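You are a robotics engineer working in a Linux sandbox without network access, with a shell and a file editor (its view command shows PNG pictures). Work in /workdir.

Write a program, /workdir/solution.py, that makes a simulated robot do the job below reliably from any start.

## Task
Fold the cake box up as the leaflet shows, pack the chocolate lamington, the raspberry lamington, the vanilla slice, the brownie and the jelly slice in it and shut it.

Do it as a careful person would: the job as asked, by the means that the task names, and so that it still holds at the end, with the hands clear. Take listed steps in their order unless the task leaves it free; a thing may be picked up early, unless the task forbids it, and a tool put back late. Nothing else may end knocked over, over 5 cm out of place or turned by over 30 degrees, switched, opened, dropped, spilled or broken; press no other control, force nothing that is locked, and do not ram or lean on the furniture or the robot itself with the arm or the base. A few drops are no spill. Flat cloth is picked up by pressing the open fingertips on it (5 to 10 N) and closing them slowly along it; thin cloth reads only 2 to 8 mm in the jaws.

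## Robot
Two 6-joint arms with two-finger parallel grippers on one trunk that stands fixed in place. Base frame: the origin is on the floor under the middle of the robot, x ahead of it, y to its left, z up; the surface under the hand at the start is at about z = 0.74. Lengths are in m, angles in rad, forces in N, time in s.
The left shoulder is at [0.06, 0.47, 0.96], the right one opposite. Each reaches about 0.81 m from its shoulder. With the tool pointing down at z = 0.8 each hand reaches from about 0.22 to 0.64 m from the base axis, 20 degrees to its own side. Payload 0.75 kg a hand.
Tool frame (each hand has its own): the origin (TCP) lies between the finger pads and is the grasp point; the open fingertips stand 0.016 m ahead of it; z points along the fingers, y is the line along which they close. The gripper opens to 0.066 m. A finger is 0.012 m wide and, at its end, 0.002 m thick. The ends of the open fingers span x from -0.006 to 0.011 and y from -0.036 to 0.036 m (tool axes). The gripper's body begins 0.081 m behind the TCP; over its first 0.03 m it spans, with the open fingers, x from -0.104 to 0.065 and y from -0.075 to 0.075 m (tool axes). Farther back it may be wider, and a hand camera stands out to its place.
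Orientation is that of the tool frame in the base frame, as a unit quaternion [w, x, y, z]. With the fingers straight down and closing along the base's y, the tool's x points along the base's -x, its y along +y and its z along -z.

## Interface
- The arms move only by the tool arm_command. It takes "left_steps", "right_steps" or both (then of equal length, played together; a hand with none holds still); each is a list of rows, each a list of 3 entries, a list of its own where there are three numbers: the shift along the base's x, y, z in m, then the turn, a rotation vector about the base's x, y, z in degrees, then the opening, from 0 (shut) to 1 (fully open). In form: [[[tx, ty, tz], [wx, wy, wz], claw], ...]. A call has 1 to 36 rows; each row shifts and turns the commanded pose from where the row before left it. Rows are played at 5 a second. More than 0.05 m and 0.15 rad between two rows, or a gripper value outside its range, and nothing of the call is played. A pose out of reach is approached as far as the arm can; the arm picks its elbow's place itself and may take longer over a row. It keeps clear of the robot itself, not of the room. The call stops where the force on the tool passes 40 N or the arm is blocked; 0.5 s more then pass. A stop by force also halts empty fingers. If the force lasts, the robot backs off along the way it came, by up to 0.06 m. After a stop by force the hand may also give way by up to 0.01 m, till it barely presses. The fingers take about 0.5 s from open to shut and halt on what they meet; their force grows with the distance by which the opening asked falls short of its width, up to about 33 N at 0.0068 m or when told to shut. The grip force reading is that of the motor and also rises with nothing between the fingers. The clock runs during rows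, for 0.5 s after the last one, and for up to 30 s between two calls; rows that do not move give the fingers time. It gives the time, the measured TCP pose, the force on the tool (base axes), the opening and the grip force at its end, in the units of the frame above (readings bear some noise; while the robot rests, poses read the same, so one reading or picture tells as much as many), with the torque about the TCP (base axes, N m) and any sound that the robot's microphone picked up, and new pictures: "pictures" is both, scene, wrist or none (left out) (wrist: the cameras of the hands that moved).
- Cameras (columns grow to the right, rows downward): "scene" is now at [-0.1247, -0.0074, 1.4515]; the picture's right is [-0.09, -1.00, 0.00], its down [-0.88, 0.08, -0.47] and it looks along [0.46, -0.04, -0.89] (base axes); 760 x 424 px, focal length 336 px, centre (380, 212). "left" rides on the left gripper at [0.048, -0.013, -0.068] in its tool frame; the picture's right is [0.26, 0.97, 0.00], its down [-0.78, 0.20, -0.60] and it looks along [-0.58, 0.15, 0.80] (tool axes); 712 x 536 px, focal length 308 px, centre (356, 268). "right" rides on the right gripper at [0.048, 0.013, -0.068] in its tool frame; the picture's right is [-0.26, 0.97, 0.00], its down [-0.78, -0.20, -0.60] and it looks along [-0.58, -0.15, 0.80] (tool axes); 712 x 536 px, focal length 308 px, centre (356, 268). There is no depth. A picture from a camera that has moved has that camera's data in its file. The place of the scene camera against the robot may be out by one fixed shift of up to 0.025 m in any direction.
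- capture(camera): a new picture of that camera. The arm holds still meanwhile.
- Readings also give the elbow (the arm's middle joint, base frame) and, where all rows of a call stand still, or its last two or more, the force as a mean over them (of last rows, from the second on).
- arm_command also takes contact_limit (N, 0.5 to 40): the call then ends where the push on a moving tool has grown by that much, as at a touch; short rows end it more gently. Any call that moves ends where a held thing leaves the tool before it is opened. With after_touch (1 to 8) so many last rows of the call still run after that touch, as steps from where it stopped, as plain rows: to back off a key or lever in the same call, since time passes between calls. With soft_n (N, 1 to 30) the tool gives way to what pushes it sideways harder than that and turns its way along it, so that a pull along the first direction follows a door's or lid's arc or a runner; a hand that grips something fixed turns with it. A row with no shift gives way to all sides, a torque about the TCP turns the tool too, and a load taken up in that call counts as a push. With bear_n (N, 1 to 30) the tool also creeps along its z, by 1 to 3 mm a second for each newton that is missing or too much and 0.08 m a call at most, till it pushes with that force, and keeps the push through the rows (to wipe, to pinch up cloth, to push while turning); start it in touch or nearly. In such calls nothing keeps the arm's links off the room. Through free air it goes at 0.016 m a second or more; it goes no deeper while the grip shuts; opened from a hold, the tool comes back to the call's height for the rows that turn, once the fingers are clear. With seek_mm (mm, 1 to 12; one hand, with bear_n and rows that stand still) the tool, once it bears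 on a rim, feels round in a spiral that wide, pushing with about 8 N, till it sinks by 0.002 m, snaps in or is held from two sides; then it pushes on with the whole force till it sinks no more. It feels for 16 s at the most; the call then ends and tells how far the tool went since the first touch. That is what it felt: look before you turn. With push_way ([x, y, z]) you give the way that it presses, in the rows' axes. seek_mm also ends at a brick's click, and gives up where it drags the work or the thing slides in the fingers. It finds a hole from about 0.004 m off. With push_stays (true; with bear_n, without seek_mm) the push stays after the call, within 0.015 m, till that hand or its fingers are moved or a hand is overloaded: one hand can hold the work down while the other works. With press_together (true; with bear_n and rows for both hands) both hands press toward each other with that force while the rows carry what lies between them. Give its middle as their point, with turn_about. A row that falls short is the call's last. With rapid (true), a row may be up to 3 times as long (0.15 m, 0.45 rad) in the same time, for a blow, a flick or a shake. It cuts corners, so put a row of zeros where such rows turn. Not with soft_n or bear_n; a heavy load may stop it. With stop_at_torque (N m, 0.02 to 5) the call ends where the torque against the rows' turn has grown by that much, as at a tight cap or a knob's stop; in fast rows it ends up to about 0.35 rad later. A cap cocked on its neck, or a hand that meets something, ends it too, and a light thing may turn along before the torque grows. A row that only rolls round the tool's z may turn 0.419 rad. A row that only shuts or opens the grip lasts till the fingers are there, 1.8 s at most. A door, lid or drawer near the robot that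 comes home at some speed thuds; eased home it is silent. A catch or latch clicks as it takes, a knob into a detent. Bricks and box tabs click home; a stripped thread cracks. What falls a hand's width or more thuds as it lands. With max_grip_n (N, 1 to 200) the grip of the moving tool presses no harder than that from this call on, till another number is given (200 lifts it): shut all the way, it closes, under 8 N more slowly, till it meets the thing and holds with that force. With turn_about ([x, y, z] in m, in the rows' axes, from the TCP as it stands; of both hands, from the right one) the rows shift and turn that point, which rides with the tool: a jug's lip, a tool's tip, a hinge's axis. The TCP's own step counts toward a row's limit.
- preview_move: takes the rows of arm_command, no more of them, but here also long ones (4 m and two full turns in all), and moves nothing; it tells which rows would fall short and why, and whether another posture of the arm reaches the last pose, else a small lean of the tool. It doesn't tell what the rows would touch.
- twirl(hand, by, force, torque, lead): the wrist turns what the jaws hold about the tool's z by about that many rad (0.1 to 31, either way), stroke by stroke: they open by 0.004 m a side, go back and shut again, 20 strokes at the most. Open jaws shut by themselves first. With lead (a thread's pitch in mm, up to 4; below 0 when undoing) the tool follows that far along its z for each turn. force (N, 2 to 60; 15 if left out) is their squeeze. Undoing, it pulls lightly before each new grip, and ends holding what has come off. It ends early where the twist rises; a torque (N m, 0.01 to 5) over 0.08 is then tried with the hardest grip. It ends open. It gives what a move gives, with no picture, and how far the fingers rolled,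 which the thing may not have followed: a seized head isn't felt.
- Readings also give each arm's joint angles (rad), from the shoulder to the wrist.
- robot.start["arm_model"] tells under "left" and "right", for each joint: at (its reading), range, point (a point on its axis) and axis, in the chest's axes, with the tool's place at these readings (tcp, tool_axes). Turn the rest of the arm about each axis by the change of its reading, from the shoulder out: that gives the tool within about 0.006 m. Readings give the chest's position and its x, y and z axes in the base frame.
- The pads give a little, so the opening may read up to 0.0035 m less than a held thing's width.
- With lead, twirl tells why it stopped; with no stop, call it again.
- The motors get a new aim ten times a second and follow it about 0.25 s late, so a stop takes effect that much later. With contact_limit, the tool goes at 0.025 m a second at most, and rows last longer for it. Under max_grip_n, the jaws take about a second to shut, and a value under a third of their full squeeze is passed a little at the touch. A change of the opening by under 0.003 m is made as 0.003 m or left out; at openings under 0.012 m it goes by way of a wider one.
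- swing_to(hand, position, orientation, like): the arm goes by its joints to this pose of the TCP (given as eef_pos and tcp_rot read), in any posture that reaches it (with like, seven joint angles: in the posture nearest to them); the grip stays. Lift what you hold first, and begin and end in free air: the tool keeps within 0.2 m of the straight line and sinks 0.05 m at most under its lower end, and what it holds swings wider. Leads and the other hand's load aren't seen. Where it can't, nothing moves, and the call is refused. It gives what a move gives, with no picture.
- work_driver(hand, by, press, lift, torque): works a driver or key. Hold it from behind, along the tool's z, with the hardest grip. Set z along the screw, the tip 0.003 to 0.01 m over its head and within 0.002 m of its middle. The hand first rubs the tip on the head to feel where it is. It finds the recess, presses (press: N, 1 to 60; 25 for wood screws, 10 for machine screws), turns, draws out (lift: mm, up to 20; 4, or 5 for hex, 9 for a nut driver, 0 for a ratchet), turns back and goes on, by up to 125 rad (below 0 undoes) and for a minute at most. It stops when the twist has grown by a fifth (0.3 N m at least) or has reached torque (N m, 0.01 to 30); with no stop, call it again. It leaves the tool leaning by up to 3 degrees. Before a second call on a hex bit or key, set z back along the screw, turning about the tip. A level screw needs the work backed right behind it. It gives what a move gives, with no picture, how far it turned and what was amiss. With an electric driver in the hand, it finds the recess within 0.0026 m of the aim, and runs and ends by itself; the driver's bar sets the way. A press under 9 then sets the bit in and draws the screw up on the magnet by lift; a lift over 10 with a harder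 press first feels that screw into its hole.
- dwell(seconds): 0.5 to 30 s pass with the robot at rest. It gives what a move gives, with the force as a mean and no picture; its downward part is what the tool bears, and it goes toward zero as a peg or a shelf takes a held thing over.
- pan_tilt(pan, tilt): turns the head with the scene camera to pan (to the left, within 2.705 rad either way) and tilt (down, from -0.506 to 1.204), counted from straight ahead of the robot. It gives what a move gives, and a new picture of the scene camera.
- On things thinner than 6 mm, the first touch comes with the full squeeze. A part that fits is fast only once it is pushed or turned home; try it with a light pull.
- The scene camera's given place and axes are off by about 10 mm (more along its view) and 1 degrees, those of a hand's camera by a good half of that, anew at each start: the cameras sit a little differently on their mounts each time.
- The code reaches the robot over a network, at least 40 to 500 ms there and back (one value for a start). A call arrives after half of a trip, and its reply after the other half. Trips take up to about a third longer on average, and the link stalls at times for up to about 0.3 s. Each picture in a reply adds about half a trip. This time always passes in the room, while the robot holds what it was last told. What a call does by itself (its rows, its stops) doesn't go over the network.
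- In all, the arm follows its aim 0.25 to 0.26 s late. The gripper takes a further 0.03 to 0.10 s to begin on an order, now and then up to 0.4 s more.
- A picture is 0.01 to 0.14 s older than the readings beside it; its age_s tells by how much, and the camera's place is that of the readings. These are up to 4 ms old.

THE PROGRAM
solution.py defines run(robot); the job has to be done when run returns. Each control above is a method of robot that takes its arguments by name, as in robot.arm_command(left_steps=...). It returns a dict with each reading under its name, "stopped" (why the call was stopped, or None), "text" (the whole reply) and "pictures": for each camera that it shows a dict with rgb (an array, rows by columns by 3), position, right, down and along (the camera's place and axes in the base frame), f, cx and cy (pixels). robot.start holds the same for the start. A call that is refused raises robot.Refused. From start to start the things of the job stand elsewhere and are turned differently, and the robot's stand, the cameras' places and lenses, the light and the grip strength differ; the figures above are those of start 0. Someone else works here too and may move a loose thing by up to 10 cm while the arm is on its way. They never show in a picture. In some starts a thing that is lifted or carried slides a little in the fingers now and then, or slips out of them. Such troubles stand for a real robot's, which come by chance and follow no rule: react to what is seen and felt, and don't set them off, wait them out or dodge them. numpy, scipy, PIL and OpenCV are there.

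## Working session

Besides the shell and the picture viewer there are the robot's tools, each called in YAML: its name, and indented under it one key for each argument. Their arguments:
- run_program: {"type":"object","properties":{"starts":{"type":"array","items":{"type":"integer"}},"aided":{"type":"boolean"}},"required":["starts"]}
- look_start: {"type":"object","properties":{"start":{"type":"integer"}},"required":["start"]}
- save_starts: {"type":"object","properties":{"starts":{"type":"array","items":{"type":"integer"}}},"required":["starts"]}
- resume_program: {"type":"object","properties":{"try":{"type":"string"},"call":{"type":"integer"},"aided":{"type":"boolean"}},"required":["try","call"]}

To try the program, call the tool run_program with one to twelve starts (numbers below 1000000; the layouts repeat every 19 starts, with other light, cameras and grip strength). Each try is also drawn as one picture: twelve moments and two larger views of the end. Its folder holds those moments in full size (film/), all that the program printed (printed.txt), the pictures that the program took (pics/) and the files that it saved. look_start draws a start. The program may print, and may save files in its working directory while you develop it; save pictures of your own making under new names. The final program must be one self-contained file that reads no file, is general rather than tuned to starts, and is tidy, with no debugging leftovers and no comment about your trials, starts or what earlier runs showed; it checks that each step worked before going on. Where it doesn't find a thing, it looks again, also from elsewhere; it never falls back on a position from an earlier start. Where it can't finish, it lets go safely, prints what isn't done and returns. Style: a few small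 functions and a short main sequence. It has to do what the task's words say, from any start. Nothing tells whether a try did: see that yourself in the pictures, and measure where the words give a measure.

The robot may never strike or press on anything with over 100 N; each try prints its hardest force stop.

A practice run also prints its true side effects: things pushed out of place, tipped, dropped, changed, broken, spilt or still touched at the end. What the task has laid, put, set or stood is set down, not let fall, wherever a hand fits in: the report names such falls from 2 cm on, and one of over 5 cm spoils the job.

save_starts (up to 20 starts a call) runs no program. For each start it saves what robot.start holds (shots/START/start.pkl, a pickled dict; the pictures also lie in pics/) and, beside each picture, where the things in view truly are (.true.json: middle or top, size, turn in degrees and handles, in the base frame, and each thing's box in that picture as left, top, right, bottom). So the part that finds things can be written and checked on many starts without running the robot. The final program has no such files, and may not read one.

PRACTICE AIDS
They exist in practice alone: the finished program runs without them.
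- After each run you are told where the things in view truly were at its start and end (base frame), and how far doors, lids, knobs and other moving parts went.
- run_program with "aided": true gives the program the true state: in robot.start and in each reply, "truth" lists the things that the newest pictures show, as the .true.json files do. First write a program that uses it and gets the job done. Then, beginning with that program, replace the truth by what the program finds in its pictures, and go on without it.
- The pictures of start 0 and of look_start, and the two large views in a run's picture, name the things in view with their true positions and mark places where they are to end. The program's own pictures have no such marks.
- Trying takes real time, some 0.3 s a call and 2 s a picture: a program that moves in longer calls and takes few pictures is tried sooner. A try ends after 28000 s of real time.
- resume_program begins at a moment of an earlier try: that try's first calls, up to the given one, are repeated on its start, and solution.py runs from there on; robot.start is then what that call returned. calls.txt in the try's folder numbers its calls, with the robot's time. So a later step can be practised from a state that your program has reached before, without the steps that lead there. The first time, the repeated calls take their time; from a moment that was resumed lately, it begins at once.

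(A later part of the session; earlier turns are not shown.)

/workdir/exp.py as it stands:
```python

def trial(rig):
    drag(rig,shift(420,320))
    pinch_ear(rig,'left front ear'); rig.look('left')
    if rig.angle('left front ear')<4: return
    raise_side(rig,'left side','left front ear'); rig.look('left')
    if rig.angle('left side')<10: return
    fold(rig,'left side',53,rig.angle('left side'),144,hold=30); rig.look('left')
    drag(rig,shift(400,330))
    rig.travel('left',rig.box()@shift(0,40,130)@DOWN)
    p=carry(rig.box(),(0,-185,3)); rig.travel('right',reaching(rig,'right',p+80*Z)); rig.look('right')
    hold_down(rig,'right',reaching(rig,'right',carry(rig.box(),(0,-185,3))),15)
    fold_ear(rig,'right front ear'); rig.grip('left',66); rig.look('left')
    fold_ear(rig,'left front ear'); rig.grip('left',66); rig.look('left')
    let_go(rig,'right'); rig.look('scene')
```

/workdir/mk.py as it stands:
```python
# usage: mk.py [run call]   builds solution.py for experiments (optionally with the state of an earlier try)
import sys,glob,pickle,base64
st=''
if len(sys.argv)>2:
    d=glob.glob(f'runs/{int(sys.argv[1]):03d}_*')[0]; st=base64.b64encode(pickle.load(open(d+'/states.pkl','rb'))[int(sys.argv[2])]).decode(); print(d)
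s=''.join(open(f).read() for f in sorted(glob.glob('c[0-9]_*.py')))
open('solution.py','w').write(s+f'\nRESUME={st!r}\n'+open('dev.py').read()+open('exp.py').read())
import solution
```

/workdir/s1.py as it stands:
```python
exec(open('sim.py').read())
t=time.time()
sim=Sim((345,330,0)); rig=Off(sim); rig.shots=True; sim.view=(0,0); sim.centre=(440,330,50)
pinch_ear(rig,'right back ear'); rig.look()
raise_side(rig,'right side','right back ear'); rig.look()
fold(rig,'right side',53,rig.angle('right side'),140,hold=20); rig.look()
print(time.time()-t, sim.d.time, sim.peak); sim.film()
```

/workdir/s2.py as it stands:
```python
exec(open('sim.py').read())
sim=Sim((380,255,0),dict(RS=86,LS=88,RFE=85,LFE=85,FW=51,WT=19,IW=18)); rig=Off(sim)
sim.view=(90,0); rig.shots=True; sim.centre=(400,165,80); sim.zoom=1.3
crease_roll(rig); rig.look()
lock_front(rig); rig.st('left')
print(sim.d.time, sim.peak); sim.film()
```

View /workdir/a.png

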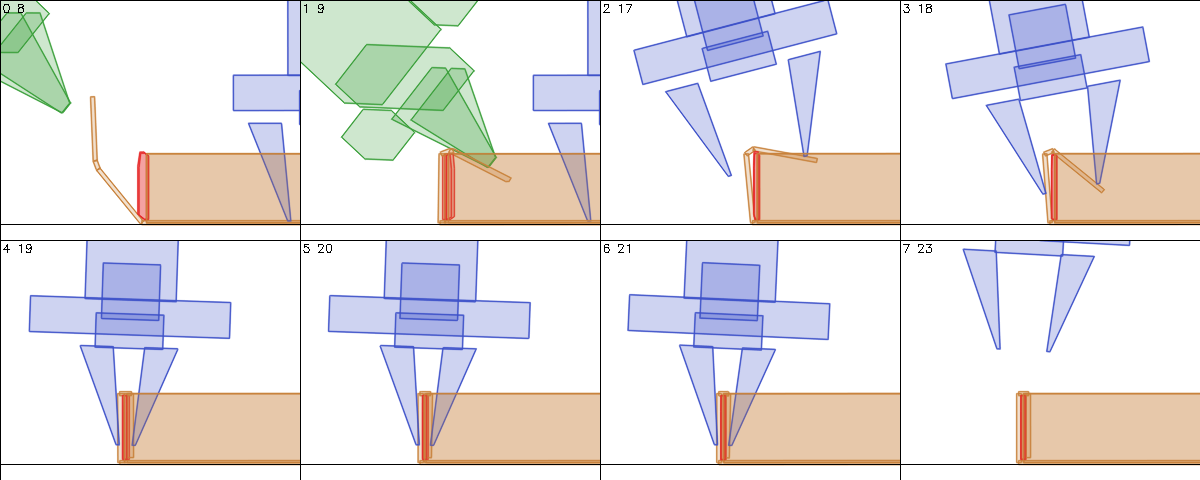

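```bash
cd /workdir; ls -la; wc -l c*_*.py dev.py exp.py sim.py mk.py s1.py s2.py
```

```text
total 428
drwxr-xr-x  7 agent agent   4096 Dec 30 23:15 .
drwxr-xr-x 22 root  root    4096 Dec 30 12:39 ..
-rw-r--r--  1 agent agent 154514 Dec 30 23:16 a.png
-rw-r--r--  1 agent agent   4955 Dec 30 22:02 c1_geo.py
-rw-r--r--  1 agent agent   6725 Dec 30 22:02 c2_pic.py
-rw-r--r--  1 agent agent  15531 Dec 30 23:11 c3_rig.py
-rw-r--r--  1 agent agent   8144 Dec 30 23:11 c4_fold.py
-rw-r--r--  1 agent agent   6099 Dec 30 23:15 c5_front.py
-rw-r--r--  1 agent agent   4842 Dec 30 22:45 dev.py
-rw-r--r--  1 agent agent    793 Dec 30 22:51 exp.py
-rw-r--r--  1 agent agent   1163 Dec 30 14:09 kin.py
-rwxr-xr-x  1 agent agent    200 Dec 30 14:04 last.sh
-rw-r--r--  1 agent agent    643 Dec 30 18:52 maps.py
-rw-r--r--  1 agent agent    499 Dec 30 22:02 mk.py
-rw-r--r--  1 agent agent     88 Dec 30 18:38 mk.sh
-rw-r--r--  1 agent agent    702 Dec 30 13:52 mont.py
drwxr-xr-x  2 agent agent   4096 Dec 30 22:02 old
-rw-r--r--  1 agent agent   1036 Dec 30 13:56 ortho.py
drwxr-xr-x  2 agent agent   4096 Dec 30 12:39 pics
-rw-r--r--  1 agent agent   3523 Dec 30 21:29 pinch.py
drwxr-xr-x 41 agent agent   4096 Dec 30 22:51 runs
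-rw-r--r--  1 agent agent    365 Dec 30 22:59 s1.py
-rw-r--r--  1 agent agent    285 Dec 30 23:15 s2.py
-rw-r--r--  1 agent agent   1007 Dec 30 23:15 s3.py
drwxr-xr-x 21 agent agent   4096 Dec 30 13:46 shots
-rw-r--r--  1 agent agent  11844 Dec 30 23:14 sim.py
-rw-r--r--  1 agent agent  78985 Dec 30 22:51 solution.py
drwxr-xr-x  3 agent agent   4096 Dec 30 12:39 start0
-rw-r--r--  1 agent agent    525 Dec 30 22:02 t1.py
-rw-r--r--  1 agent agent    783 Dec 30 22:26 t2.py
-rw-r--r--  1 agent agent    911 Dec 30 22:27 t3.py
-rw-r--r--  1 agent agent    643 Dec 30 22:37 t4.py
-rw-r--r--  1 agent agent    572 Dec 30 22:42 t5.py
-rw-r--r--  1 agent agent   1526 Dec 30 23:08 t6.py
-rw-r--r--  1 agent agent    541 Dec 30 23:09 t7.py
-rw-r--r--  1 agent agent   7359 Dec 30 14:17 vis.py
-rw-r--r--  1 agent agent   3963 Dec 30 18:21 xlib.py
-rw-r--r--  1 agent agent   3323 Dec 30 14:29 xlib2.py
  143 c1_geo.py
  117 c2_pic.py
  315 c3_rig.py
  179 c4_fold.py
  147 c5_front.py
  105 dev.py
   15 exp.py
  144 sim.py
    8 mk.py
    7 s1.py
    6 s2.py
 1186 total
```

```bash
cd /workdir; cat c1_geo.py c2_pic.py c3_rig.py
```

```text
"""Folds the cake box, packs the five cakes and shuts the lid.

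Lengths are in mm and angles in degrees. World: the robot's base axes, with z = 0 on the table.
Box frame: origin under the middle of the base, x toward the right side, y toward the lid.
"""
import cv2
import numpy as np
from scipy.ndimage import map_coordinates
from scipy.optimize import least_squares
from scipy.spatial.transform import Rotation

TABLE_Z = 0.74
X, Y, Z = np.eye(3)


class Failed(Exception):
    """A step that did not work, even when tried again."""


# ---------------------------------------------------------------- geometry

def pose(R=np.eye(3), p=(0, 0, 0)):
    T = np.eye(4)
    T[:3, :3], T[:3, 3] = R, p
    return T


def shift(x=0., y=0., z=0.):
    return pose(p=(x, y, z))


def turn(axis, degrees=1., about=(0, 0, 0)):
    R = Rotation.from_rotvec(np.radians(degrees) * np.asarray(axis, float)).as_matrix()
    return pose(R, about - R @ about)


def carry(T, points):
    return np.asarray(points, float) @ T[:3, :3].T + T[:3, 3]


def gap(A, B):
    """Shift and turn (rotation vector) that lead from pose A to pose B."""
    return np.r_[B[:3, 3] - A[:3, 3], Rotation.from_matrix(B[:3, :3] @ A[:3, :3].T).as_rotvec(degrees=True)]


def nudge(T, d):
    """Pose T shifted by d[:3] and turned by d[3:] about its own origin."""
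    return shift(*d[:3]) @ turn(d[3:], about=T[:3, 3]) @ T


def sin(degrees):
    return np.sin(np.radians(degrees))


def cos(degrees):
    return np.cos(np.radians(degrees))


def heading(v):
    return np.degrees(np.arctan2(v[1], v[0]))


inv, norm = np.linalg.inv, np.linalg.norm
DOWN = turn(Y, 180)
TIPS = shift(4, 0, 16)      # from the TCP to the point between the fingertips


# ---------------------------------------------------------------- the card blank

def rectangle(x0, x1, y0, y1):
    return [(x0, y0), (x1, y0), (x1, y1), (x0, y1)]


def mirrored(outline, sx=-1, sy=1):
    return [(sx * x, sy * y) for x, y in outline][::sx * sy]


SIDE = rectangle(91.5, 144.5, -93, 93)
EAR = [(94, -93), (94, -152), (131, -152), (143, -134), (143, -93)]
WING = [(87, 153), (97, 157), (108, 166), (119, 182), (129, 204), (129, 310), (87, 327)]
INNER = [(32, -205.7), (34, -208.7), (66, -208.7), (68, -205.7), (86.5, -205.7), (88.5, -156.5)]
# panel: (parent, a point of its crease, the way it sticks out, outline), all as the blank lies flat
PANELS = {
    'base': (None, (0, 0), 0, rectangle(-91.5, 91.5, -96.5, 96.5)),
    'right side': ('base', (91.5, 0), 0, SIDE),
    'left side': ('base', (-91.5, 0), 180, mirrored(SIDE)),
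    'right front ear': ('right side', (118.5, -93), -90, EAR),
    'left front ear': ('left side', (-118.5, -93), -90, mirrored(EAR)),
    'right back ear': ('right side', (118.5, 93), 90, mirrored(EAR, 1, -1)),
    'left back ear': ('left side', (-118.5, 93), 90, mirrored(EAR, -1, -1)),
    'front wall': ('base', (0, -96.5), -90, rectangle(-91.5, 91.5, -149.5, -96.5)),
    'wall top': ('front wall', (0, -149.5), -90, rectangle(-88.5, 88.5, -156.5, -149.5)),
    'inner wall': ('wall top', (0, -156.5), -90, INNER + mirrored(INNER)),
    'back wall': ('base', (0, 96.5), 90, rectangle(-91.5, 91.5, 96.5, 150)),
    'lid': ('back wall', (0, 150), 90, rectangle(-87, 87, 150, 333)),
    'lid flap': ('lid', (0, 333), 90, [(78, 333), (67, 377), (-67, 377), (-78, 333)]),
    'right lid wing': ('lid', (87, 257), 0, WING),
    'left lid wing': ('lid', (-87, 257), 180, mirrored(WING)),
}
NAMES = list(PANELS)
CREASES = NAMES[1:]


def flat_hinge(name):
    """Frame on a crease of the flat blank: x out along the panel, z up."""
    _, point, way, _ = PANELS[name]
    return shift(*point) @ turn(Z, way)


def panel_frames(box, angles):
    """For each panel, the pose that takes its flat outline (mid-thickness at z = 0) into the world."""
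    frames = {'base': box @ shift(z=1.5)}
    for name, angle in zip(CREASES, angles):
        H = flat_hinge(name)
        frames[name] = frames[PANELS[name][0]] @ turn(H[:3, 1], -angle, H[:3, 3])
    return frames


def hangs_on(name, crease):
    return name is not None and (name == crease or hangs_on(PANELS[name][0], crease))


def edge_samples(step=5):
    """Points along the upper and lower edges of all panels: panel number, place, direction."""
    rows = []
    for i, name in enumerate(NAMES):
        P = np.array(PANELS[name][3], float)
        for a, b in zip(P, np.roll(P, -1, 0)):
            n = int(norm(b - a) // step)
            rows += [(i, *(a + (j + .5) / n * (b - a)), z, *(b - a) / norm(b - a), 0)
                     for j in range(n) for z in (-1.5, 1.5)]
    rows = np.array(rows)
    return rows[:, 0].astype(int), rows[:, 1:4], rows[:, 4:]


EDGE_PANEL, EDGE_POINT, EDGE_WAY = edge_samples()
MOVES_WITH = np.array([[hangs_on(name, crease) for crease in CREASES] for name in NAMES])


def set_after(angle):
    """Where a crease comes to rest after it was bent to this angle."""
    return max(0., .6 * (angle - 15))


# ---------------------------------------------------------------- pictures

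class Picture:
    """A camera's picture, with maps of what is table, card and robot."""

    def __init__(self, data):
        self.f, self.centre = data['f'], np.array([data['cx'], data['cy']]) - .5
        axes = Rotation.from_matrix(np.c_[data['right'], data['down'], data['along']]).as_matrix()
        self.given = pose(axes, 1000 * (np.array(data['position']) - TABLE_Z * Z))
        self.rgb = cv2.GaussianBlur(data['rgb'].astype(np.float32), (0, 0), .7) + 1
        self.grey = self.rgb.mean(2)
        self.red, self.warm = (np.log(self.rgb[..., i] / self.rgb[..., i + 1]) for i in (0, 1))
        table = (self.red < -.06) & (self.warm > 0) & (self.grey > 50)
        card = (abs(self.red - .19) < .16) & (abs(self.warm - .33) < .18) & (self.grey > 80)
        green, brown, self.light = (np.median(image[where]) if where.sum() > 300 else usual for image, where, usual in
                                    ((self.red, table, -.17), (self.red, card, .13), (self.grey, card, 150)))
        dim = self.grey < .42 * self.light
        size = np.ones((5, 5) if self.f > 0 and len(dim) < 500 else (15, 15), np.uint8)
        self.dark = cv2.dilate(cv2.morphologyEx(dim.astype(np.uint8), cv2.MORPH_OPEN, size), np.ones((5, 5))) > 0
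        self.card = np.clip(2 * (self.red - green) / (brown - green) - 1, -1, 1)      # 1 card, -1 table, 0 neither
        self.card[(self.card > 0) & (self.warm < .13)] = 0
        self.card[dim] = .7
        self.card[self.dark] = 0

    def project(self, camera, points):
        d = (points - camera[:3, 3]) @ camera[:3, :3]
        return self.centre + self.f * d[..., :2] / np.maximum(d[..., 2:], 1), d[..., 2]

    def on_plane(self, camera, pixels, z=0.):
        rays = np.c_[(np.asarray(pixels) - self.centre) / self.f, np.ones(len(pixels))] @ camera[:3, :3].T
        return camera[:3, 3] + rays * ((z - camera[2, 3]) / rays[:, 2:])

    def fill(self, mask, camera, corners, value=1):
        """Draws a flat polygon, cut off where it passes behind the camera."""
        depth, kept = (corners - camera[:3, 3]) @ camera[:3, 2] - 15, []
        for i in range(len(corners)):
            if (depth[i - 1] > 0) != (depth[i] > 0):
                kept.append(corners[i] + (corners[i - 1] - corners[i]) * depth[i] / (depth[i] - depth[i - 1]))
            if depth[i] > 0:
                kept.append(corners[i])
        if kept:
            cv2.fillPoly(mask, [np.round(16 * self.project(camera, np.array(kept))[0]).astype(np.int32)], value, shift=4)

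    def silhouette(self, camera, frames):
        mask = np.zeros(self.grey.shape, np.uint8)
        for name, T in frames.items():
            outline = np.array(PANELS[name][3], float)
            for z in (-1.5, 0, 1.5):
                self.fill(mask, camera, carry(T, np.c_[outline, np.full(len(outline), z)]))
        return mask

    def outline_points(self, camera, frames):
        """The model's edge points on its silhouette: panel, place, pixel and outward normal in the picture."""
        T = np.array([frames[name] for name in NAMES])[EDGE_PANEL]
        P = np.einsum('nij,nj->ni', T[:, :3, :3], EDGE_POINT) + T[:, :3, 3]
        uv, depth = self.project(camera, P)
        along = self.project(camera, P + .5 * np.einsum('nij,nj->ni', T[:, :3, :3], EDGE_WAY))[0] - uv
        n = along[:, ::-1] * [1, -1] / (norm(along, axis=1)[:, None] + 1e-9)
        mask = self.silhouette(camera, frames)
        ahead, behind = (sample(mask, uv + k * n, 0) for k in (1.2, -1.2))
        n[ahead > behind] *= -1
        keep = ((ahead != behind) & (depth > 20) & (sample(mask, uv + 4 * n, 0) == 0)
                & (uv > 3).all(1) & (uv < np.array(mask.shape[::-1]) - 4).all(1))
        return EDGE_PANEL[keep], P[keep], uv[keep], n[keep]

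    def find_edges(self, uv, n, reach):
        """How far along n the card really ends, and whether such an edge shows at all."""
        w = max(3, reach // 4)
        s = np.arange(-reach - w, reach + w + 1)
        sums = np.c_[np.zeros(len(uv)), np.cumsum(sample(self.card, uv[:, None] + s[:, None] * n[:, None]), 1)]
        i = np.arange(w, len(s) - w)
        inside, outside = (sums[:, i] - sums[:, i - w]) / w, (sums[:, i + 1] - sums[:, i + 1 + w]) / w
        clear = np.minimum(inside, outside) > .4
        best = (np.where(clear, inside + outside, -2) - .2 * abs(s[i]) / reach).argmax(1)
        r, k = np.arange(len(uv)), i[best]
        return s[k] + (sums[r, k + 3] - sums[r, k - 2]) / 2, clear[r, best]


def sample(image, pixels, order=1):
    return map_coordinates(image, [pixels[..., 1], pixels[..., 0]], order=order, mode='nearest')


def finger_edges(width):
    """Points on the fingers' outlines (frame between the fingertips), their direction, and the way into the finger."""
    rows = []
    for s in (1, -1):
        near, far = np.array([4.9, s * width / 2, 0]), np.array([-4.8, s * width / 2, 0])
        outer, up_far, up_near = near + s * 2.45 * Y, np.array([-.352, s * .095, -1]), np.array([.213, s * .4, -1])
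        for a, b, inward, n in ((near - 2 * X, far + 2 * X, -Z, 6), (far + 3 * up_far, far + 40 * up_far, X, 10),
                                (outer + 3 * up_near, outer + 22 * up_near, -X, 10)):
            rows += [(a + u * (b - a), (b - a) / norm(b - a), inward) for u in np.linspace(0, 1, n)]
    return [np.array(column) for column in zip(*rows)]


def camera_mount(picture, given, width):
    """The hand camera's pose against the fingertips, from how the open fingers show in its picture."""
    P, way, inward = finger_edges(width)

    def outline(camera, moved=0):
        uv, along, into = (picture.project(camera, P - moved + .1 * d)[0] for d in (0, way, inward))
        n = (along - uv)[..., ::-1] * [1, -1]
        return uv, -n / norm(n, axis=-1, keepdims=True) * np.sign(((into - uv) * n).sum(-1, keepdims=True))

    grid = np.stack(np.meshgrid(*[np.arange(-18, 19, 2.)] * 3), -1).reshape(-1, 1, 3)
    uv, n = outline(given, grid)
    soft = cv2.GaussianBlur(np.clip(picture.grey, 60, 100), (0, 0), 3)
    d = np.r_[grid[(sample(soft, uv + 6 * n) - sample(soft, uv - 6 * n)).sum(1).argmax(), 0], 0, 0, 0]
    for reach in (10, 4):
        uv, n = outline(nudge(given, d))
        line = uv[:, None] + np.arange(-reach, reach + .1, .25)[:, None] * n[:, None]
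        step = sample(picture.grey, line + n[:, None]) - sample(picture.grey, line - n[:, None])
        edge, seen = line[np.arange(len(uv)), step.argmax(1)], step.max(1) > 15
        d = least_squares(lambda d: np.r_[((outline(nudge(given, d))[0] - edge) * n).sum(1) * seen, d[:3] / 12, d[3:] / .5],
                          d, loss='soft_l1').x
    return nudge(given, d)


# ---------------------------------------------------------------- the arms

class Arm:
    """Kinematics of one arm. Its poses are those of the point between the fingertips."""
    JOINTS = [0, 1, 3, 4, 5, 6]
    STIFFNESS = np.array([43, 265, 227, 10.4, 37, 10.4])    # N m for each rad

    def __init__(self, start, hand):
        model, chest = start['arm_model'][hand], 1000 * (np.array(start['chest position']) - TABLE_Z * Z)
        self.at, self.range = (np.degrees(model[key])[self.JOINTS] for key in ('at', 'range'))
        self.points = 1000 * np.array(model['point'])[self.JOINTS] + chest
        self.axes = np.array(model['axis'])[self.JOINTS]
        self.axes /= norm(self.axes, axis=1)[:, None]
        tool = Rotation.from_matrix(np.transpose(model['tool_axes'])).as_matrix()
        self.home = pose(tool, 1000 * np.array(model['tcp']) + chest) @ TIPS
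        self.shoulder = self.points[1]

    def forward(self, q):
        """The pose at these joint angles, and how it shifts and turns with each degree of each joint."""
        T, axes, points = np.eye(4), [], []
        for axis, point, angle in zip(self.axes, self.points, q - self.at):
            axes.append(T[:3, :3] @ axis)
            points.append(carry(T, point))
            T = T @ turn(axis, angle, point)
        T = T @ self.home
        return T, np.c_[np.radians(np.cross(axes, T[:3, 3] - np.array(points))), axes].T

    def inverse(self, goal, q):
        """Joint angles near q for this pose; where it is out of reach, for one close to it."""
        weight = np.array([1, 1, 1, 1.5, 1.5, 1.5])
        for _ in range(40):
            T, J = self.forward(q)
            J, e = J * weight[:, None], gap(T, goal) * weight
            step = np.linalg.solve(J.T @ J + (.002 + 1e-3 * e @ e) * np.eye(6), J.T @ e)
            q = q + step / max(1, abs(step).max() / 20)
            if abs(step).max() < .005:
                break
        return q

    def strain(self, q, push):
        """How far past q the joints must aim for the fingertips to push with this force."""
        return np.degrees(np.degrees(self.forward(q)[1][:3]).T @ push / 1000 / self.STIFFNESS)

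    def posture(self, goal):
        """The elbow-up joint angles for a pose, with the wrist rolled as little as may be."""
        way = heading(goal[:3, 3] - self.shoulder)
        roll = (heading(-goal[:3, 0] + goal[:3, 2] * goal[2, 0] / (goal[2, 2] - 1)) - way + 180) % 360 - 180
        return self.inverse(goal, np.array([-way, -10, 100, 0, 75, roll]))


# ---------------------------------------------------------------- what is known, and how it is kept up to date

# Places in the state: each arm's joint offsets and what is left of its error where it now is,
# the error of the scene camera, the box's pose (x, y, z, roll, pitch, yaw) and its crease angles.
OFFSET = {'left': slice(0, 6), 'right': slice(6, 12)}
LOCAL = {'left': slice(12, 18), 'right': slice(18, 24), 'scene': slice(24, 30)}
BOX, ANGLES, STATE = slice(30, 36), slice(36, 50), 50
FINENESS = 1 / np.array([.1, .1, .1, .08, .08, .08])
LOCAL_SPREAD = np.array([2, 2, 2.5, .5, .5, .5])


class Rig:
    """The robot together with a Kalman filter over its own errors and the state of the box."""

    def __init__(self, robot):
        self.robot, self.now, self.solved = robot, dict(robot.start), {}
        self.arms = {hand: Arm(robot.start, hand) for hand in OFFSET}
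        self.x = np.zeros(STATE)
        self.P = np.diag(np.r_[[2.5] * 12, LOCAL_SPREAD, LOCAL_SPREAD, [15] * 3, [1.2] * 3, [.05] * 20] ** 2)
        self.aim = {hand: self.reading(hand) for hand in OFFSET}        # where the motors were told to go
        self.trim = {hand: np.zeros(6) for hand in OFFSET}              # what the aim needs on top to get there
        self.going = {hand: np.zeros(6) for hand in OFFSET}             # which way each joint last moved
        self.jaws = {hand: 66. for hand in OFFSET}
        self.mount = {}

    # readings

    def joints(self, hand):
        """The joint angles, steadied by the finer reading of the tool's pose."""
        key = (*self.now[hand + '_eef_pos'], *self.now[hand + '_tcp_rot'])
        if key not in self.solved:
            rough = np.degrees(self.now[hand + '_joint angles'])[Arm.JOINTS]
            T, J = self.arms[hand].forward(rough)
            J, e = J * FINENESS[:, None], gap(T, self.reading(hand)) * FINENESS
            self.solved[key] = rough + np.linalg.solve(J.T @ J + 150 * np.eye(6), J.T @ e)
        return self.solved[key]

    def reading(self, hand):
        R = Rotation.from_quat(np.roll(self.now[hand + '_tcp_rot'], -1)).as_matrix()
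        return pose(R, 1000 * (np.array(self.now[hand + '_eef_pos']) - TABLE_Z * Z)) @ TIPS

    def tool(self, hand, x=None):
        x = self.x if x is None else x
        return nudge(self.arms[hand].forward(self.joints(hand) + x[OFFSET[hand]])[0], x[LOCAL[hand]])

    def width(self, hand):
        return 1000 * self.now[hand + '_width']

    def squeeze(self, hand):
        return self.now[hand + '_grasp_force']

    def force(self, hand):
        return np.array(self.now[hand + '_force'])

    def give(self, hand):
        """About how many mm the arm yields to each newton that it presses down with."""
        return norm((self.tool(hand)[:3, 3] - self.arms[hand].shoulder)[:2]) ** 2 / 4e5

    # the box

    def box(self, x=None):
        p = (self.x if x is None else x)[BOX]
        return shift(*p[:3]) @ turn(Z, p[5]) @ turn(Y, p[4]) @ turn(X, p[3])

    def frames(self, x=None):
        return panel_frames(self.box(x), (self.x if x is None else x)[ANGLES])

    def bent(self, angles):
        """The panels' frames if these creases stood at other angles."""
        return panel_frames(self.box(), [angles.get(name, self.angle(name)) for name in CREASES])

    def hinge(self, name):
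        return self.frames()[PANELS[name][0]] @ flat_hinge(name)

    def angle(self, name):
        return self.x[ANGLES][CREASES.index(name)]

    def forget(self, i, value, spread):
        self.P[i, :] = self.P[:, i] = 0
        self.x[i], self.P[i, i] = value, spread ** 2

    def expect(self, name, angle, spread):
        self.forget(ANGLES.start + CREASES.index(name), angle, spread)

    def disturbed(self, mm=8., degrees=3., moved=np.eye(4)):
        """The box has been handled: moved on the table as given, and by about so much more."""
        T = moved @ self.box()
        self.x[BOX][[0, 1, 5]] = T[0, 3], T[1, 3], heading(T[:3, 0])
        self.P[BOX, BOX] += np.diag([mm, mm, 0, 0, 0, degrees]) ** 2

    # looking

    def capture(self, camera):
        reply = self.robot.capture(camera=camera)
        self.now.update(reply)
        picture = Picture(reply['pictures'][camera])
        picture.name = camera
        if camera != 'scene' and camera not in self.mount:
            self.mount[camera] = camera_mount(picture, inv(self.reading(camera)) @ picture.given, self.width(camera))
        return picture

    def camera(self, picture, x=None):
        x = self.x if x is None else x
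        if picture.name == 'scene':
            return nudge(picture.given, x[LOCAL['scene']])
        return self.tool(picture.name, x) @ self.mount[picture.name]

    def sensitivity(self, picture, x, panels, P, n):
        """How many pixels each model point moves along n for a unit of each state."""
        camera, frames, name = self.camera(picture, x), self.frames(x), picture.name
        d = (P - camera[:3, 3]) @ camera[:3, :3]
        G = picture.f / d[:, 2:] * np.c_[n, -(n * d[:, :2]).sum(1) / d[:, 2]] @ camera[:3, :3].T

        def rigid(centre):
            return np.c_[G, np.radians(np.cross(P - centre, G))]

        J = np.zeros((len(P), STATE))
        J[:, LOCAL[name]] = -rigid((camera if name == 'scene' else self.tool(name, x))[:3, 3])
        if name != 'scene':
            J[:, OFFSET[name]] = J[:, LOCAL[name]] @ self.arms[name].forward(self.joints(name))[1]
        J[:, BOX] = rigid(x[BOX][:3])
        J[:, BOX][:, 3:] = J[:, BOX][:, 3:] @ turn(Z, x[BOX][5])[:3, :3]
        for i, crease in enumerate(CREASES):
            H = frames[crease] @ flat_hinge(crease)
            J[:, ANGLES.start + i] = -rigid(H[:3, 3])[:, 3:] @ H[:3, 1] * MOVES_WITH[panels, i]
        return J

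    def fit(self, picture, x, reaches=(40, 25, 25, 15, 10, 6, 4, 4)):
        """Fits the model's outline to the picture, beginning at state x. Gives state, covariance and a score."""
        prior = inv(self.P)
        information = prior
        for reach in reaches:
            panels, P, uv, n = picture.outline_points(self.camera(picture, x), self.frames(x))
            offset, seen = picture.find_edges(uv, n, reach)
            J, offset = self.sensitivity(picture, x, panels[seen], P[seen], n[seen]), offset[seen]
            step, spread = np.zeros(STATE), max(1, reach / 6)
            for _ in range(6):
                weight = .15 / (spread ** 2 + (offset - J @ step) ** 2)
                information = prior + J.T @ (J * weight[:, None])
                step = np.linalg.solve(information, J.T @ (weight * offset) - prior @ (x - self.x))
            x = x + step
        return x, inv(information), self.agreement(picture, x)

    def agreement(self, picture, x):
        """Share of the picture's card and table near the model's outline that is as the model has it."""
        mask = picture.silhouette(self.camera(picture, x), self.frames(x))
        near = cv2.dilate(mask, np.ones((25, 25))) > 0
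        band = near & (cv2.erode(mask, np.ones((25, 25))) == 0)
        wrong = np.maximum(0, picture.card * (1 - 2. * mask))[near].sum()
        return 1 - wrong / (abs(picture.card[band]).sum() + 1)

    def look(self, camera):
        picture = self.capture(camera)
        self.disturbed(1, .3)
        self.x, self.P, self.score = self.fit(picture, self.x)
        return picture

    # moving

    def motors(self, hand, goal, q):
        """The angles near q that the motors must read for the fingertips to be at goal."""
        offset = self.x[OFFSET[hand]]
        return self.arms[hand].inverse(nudge(goal, -self.x[LOCAL[hand]]), q + offset) - offset

    def lead(self, hand, angles):
        """Poses to aim at for these joint angles: each joint trails its aim by its friction."""
        arm, last, poses = self.arms[hand], self.joints(hand), []
        for q in angles:
            reach = norm((arm.forward(q)[0][:3, 3] - arm.shoulder)[:2])
            self.going[hand], last = np.clip(self.going[hand] + (q - last) / .15, -1, 1), q
            poses.append(arm.forward(q + self.going[hand] * [.1, .33 + reach / 1200, .3, .1, .1, .1])[0])
        return poses

    def rows(self, hand, way, mm, degrees):
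        """Rows for arm_command that lead through (pose as read, opening) waypoints."""
        rows = []
        for T, jaws in way:
            T = nudge(T, self.trim[hand])
            d = gap(self.aim[hand], T)
            n = int(max(norm(d[:3]) / mm, norm(d[3:]) / degrees) - .01) + 1
            for i in range(n):
                step = gap(*(nudge(self.aim[hand], d * j / n) @ inv(TIPS) for j in (i, i + 1)))
                opening = self.jaws[hand] + (jaws - self.jaws[hand]) * (i + 1) / n
                rows.append([list(step[:3] / 1000), list(step[3:]), float(np.clip(opening / 66, 0, 1))])
            self.aim[hand], self.jaws[hand] = T, jaws
        return rows

    def play(self, ways, mm=10., degrees=4., **options):
        """Moves one or both hands through waypoints as read. Tells whether they got through unhindered."""
        rows = {hand: self.rows(hand, way, mm, degrees) for hand, way in ways.items()}
        count, before = max(map(len, rows.values())), {hand: self.joints(hand) for hand in ways}
        for hand in rows:
            rows[hand] += [[[0, 0, 0], [0, 0, 0], rows[hand][-1][2]]] * (count - len(rows[hand]))
        for i in range(0, count, 36):
            self.now.update(self.robot.arm_command(**{h + '_steps': r[i:i + 36] for h, r in rows.items()}, **options))
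            hindered = bool(self.now['stopped']) or 'out of reach' in self.now['text']
            if hindered:
                break
        for hand in ways:
            if hindered:
                self.aim[hand], self.trim[hand] = self.reading(hand), np.zeros(6)
            kept, i = np.exp(-norm(self.joints(hand) - before[hand]) / 60), LOCAL[hand]
            self.x[i] *= kept
            self.P[i, :] *= kept
            self.P[:, i] *= kept
            self.P[i, i] += np.diag((1.02 - kept ** 2) * LOCAL_SPREAD ** 2)
        return not hindered

    def solve(self, hand, poses):
        angles = [self.joints(hand)]
        for goal in poses:
            angles.append(self.motors(hand, goal, angles[-1]))
        return angles[1:]

    def margin(self, hand, poses):
        """By how many degrees the joints stay inside their ranges along these poses; below 0 if out of reach."""
        arm = self.arms[hand]
        q, least = arm.posture(poses[0]), 180
        for goal in poses:
            q = self.motors(hand, goal, q)
            missed = norm(gap(arm.forward(q + self.x[OFFSET[hand]])[0], nudge(goal, -self.x[LOCAL[hand]])))
            least = min(least, *(q - arm.range[:, 0]), *(arm.range[:, 1] - q), 180 if missed < 1 else -missed)
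        return least

    def as_read(self, hand, way):
        poses, jaws, pushes = zip(*[(*waypoint, 0 * Z)[:3] for waypoint in way])
        angles = [q + self.arms[hand].strain(q, push) for q, push in zip(self.solve(hand, poses), pushes)]
        return list(zip(self.lead(hand, angles), jaws))

    def move(self, hand, *way, **options):
        """Moves a hand through waypoints: (pose, opening), or (pose, opening, force to push with)."""
        return self.play({hand: self.as_read(hand, way)}, **options)

    def grip(self, hand, jaws, newtons=200):
        self.jaws[hand] = jaws
        self.play({hand: [(nudge(self.aim[hand], -self.trim[hand]), jaws)]}, max_grip_n=newtons)

    def settle(self, hand, goal, jaws, tolerance=1., tries=3):
        """Goes to a pose in free air and corrects what the soft joints fall short of it."""
        if not self.move(hand, (goal, jaws), mm=15):
            return False
        for _ in range(tries):
            error = gap(self.tool(hand), goal)
            say(error, end='', level=2)
            if norm(error[:3]) < tolerance and norm(error[3:]) < tolerance:
                break
            self.trim[hand] = np.clip(self.trim[hand] + error, -15, 15)
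            self.move(hand, (goal, jaws))
        say(gap(self.tool(hand), goal), level=2)
        return norm(gap(self.tool(hand), goal)[:3]) < 5

    def travel(self, hand, goal, jaws=66., height=110.):
        """Goes to a pose by way of a safe height, turning the joints evenly."""
        arm, here = self.arms[hand], self.tool(hand)
        up, over = (shift(z=max(0, height - T[2, 3])) @ T for T in (here, goal))
        q0, q1 = self.motors(hand, up, self.joints(hand)), self.motors(hand, over, arm.posture(over))
        a, b = (arm.forward(q)[0][:3, 3] for q in (q0, q1))
        angles = [q0]
        for u in np.linspace(0, 1, int(abs(q1 - q0).max() // 7) + 2)[1:]:
            q = q0 + u * (q1 - q0)
            angles.append(arm.inverse(pose(arm.forward(q)[0][:3, :3], a + u * (b - a)), q))
        poses = self.lead(hand, angles + [self.motors(hand, goal, q1)])
        self.trim[hand] *= [.5, .5, 1, .5, .5, .5]
        return self.play({hand: [(T, jaws if i else self.jaws[hand]) for i, T in enumerate(poses)]}, 35, 8, max_grip_n=200)
```

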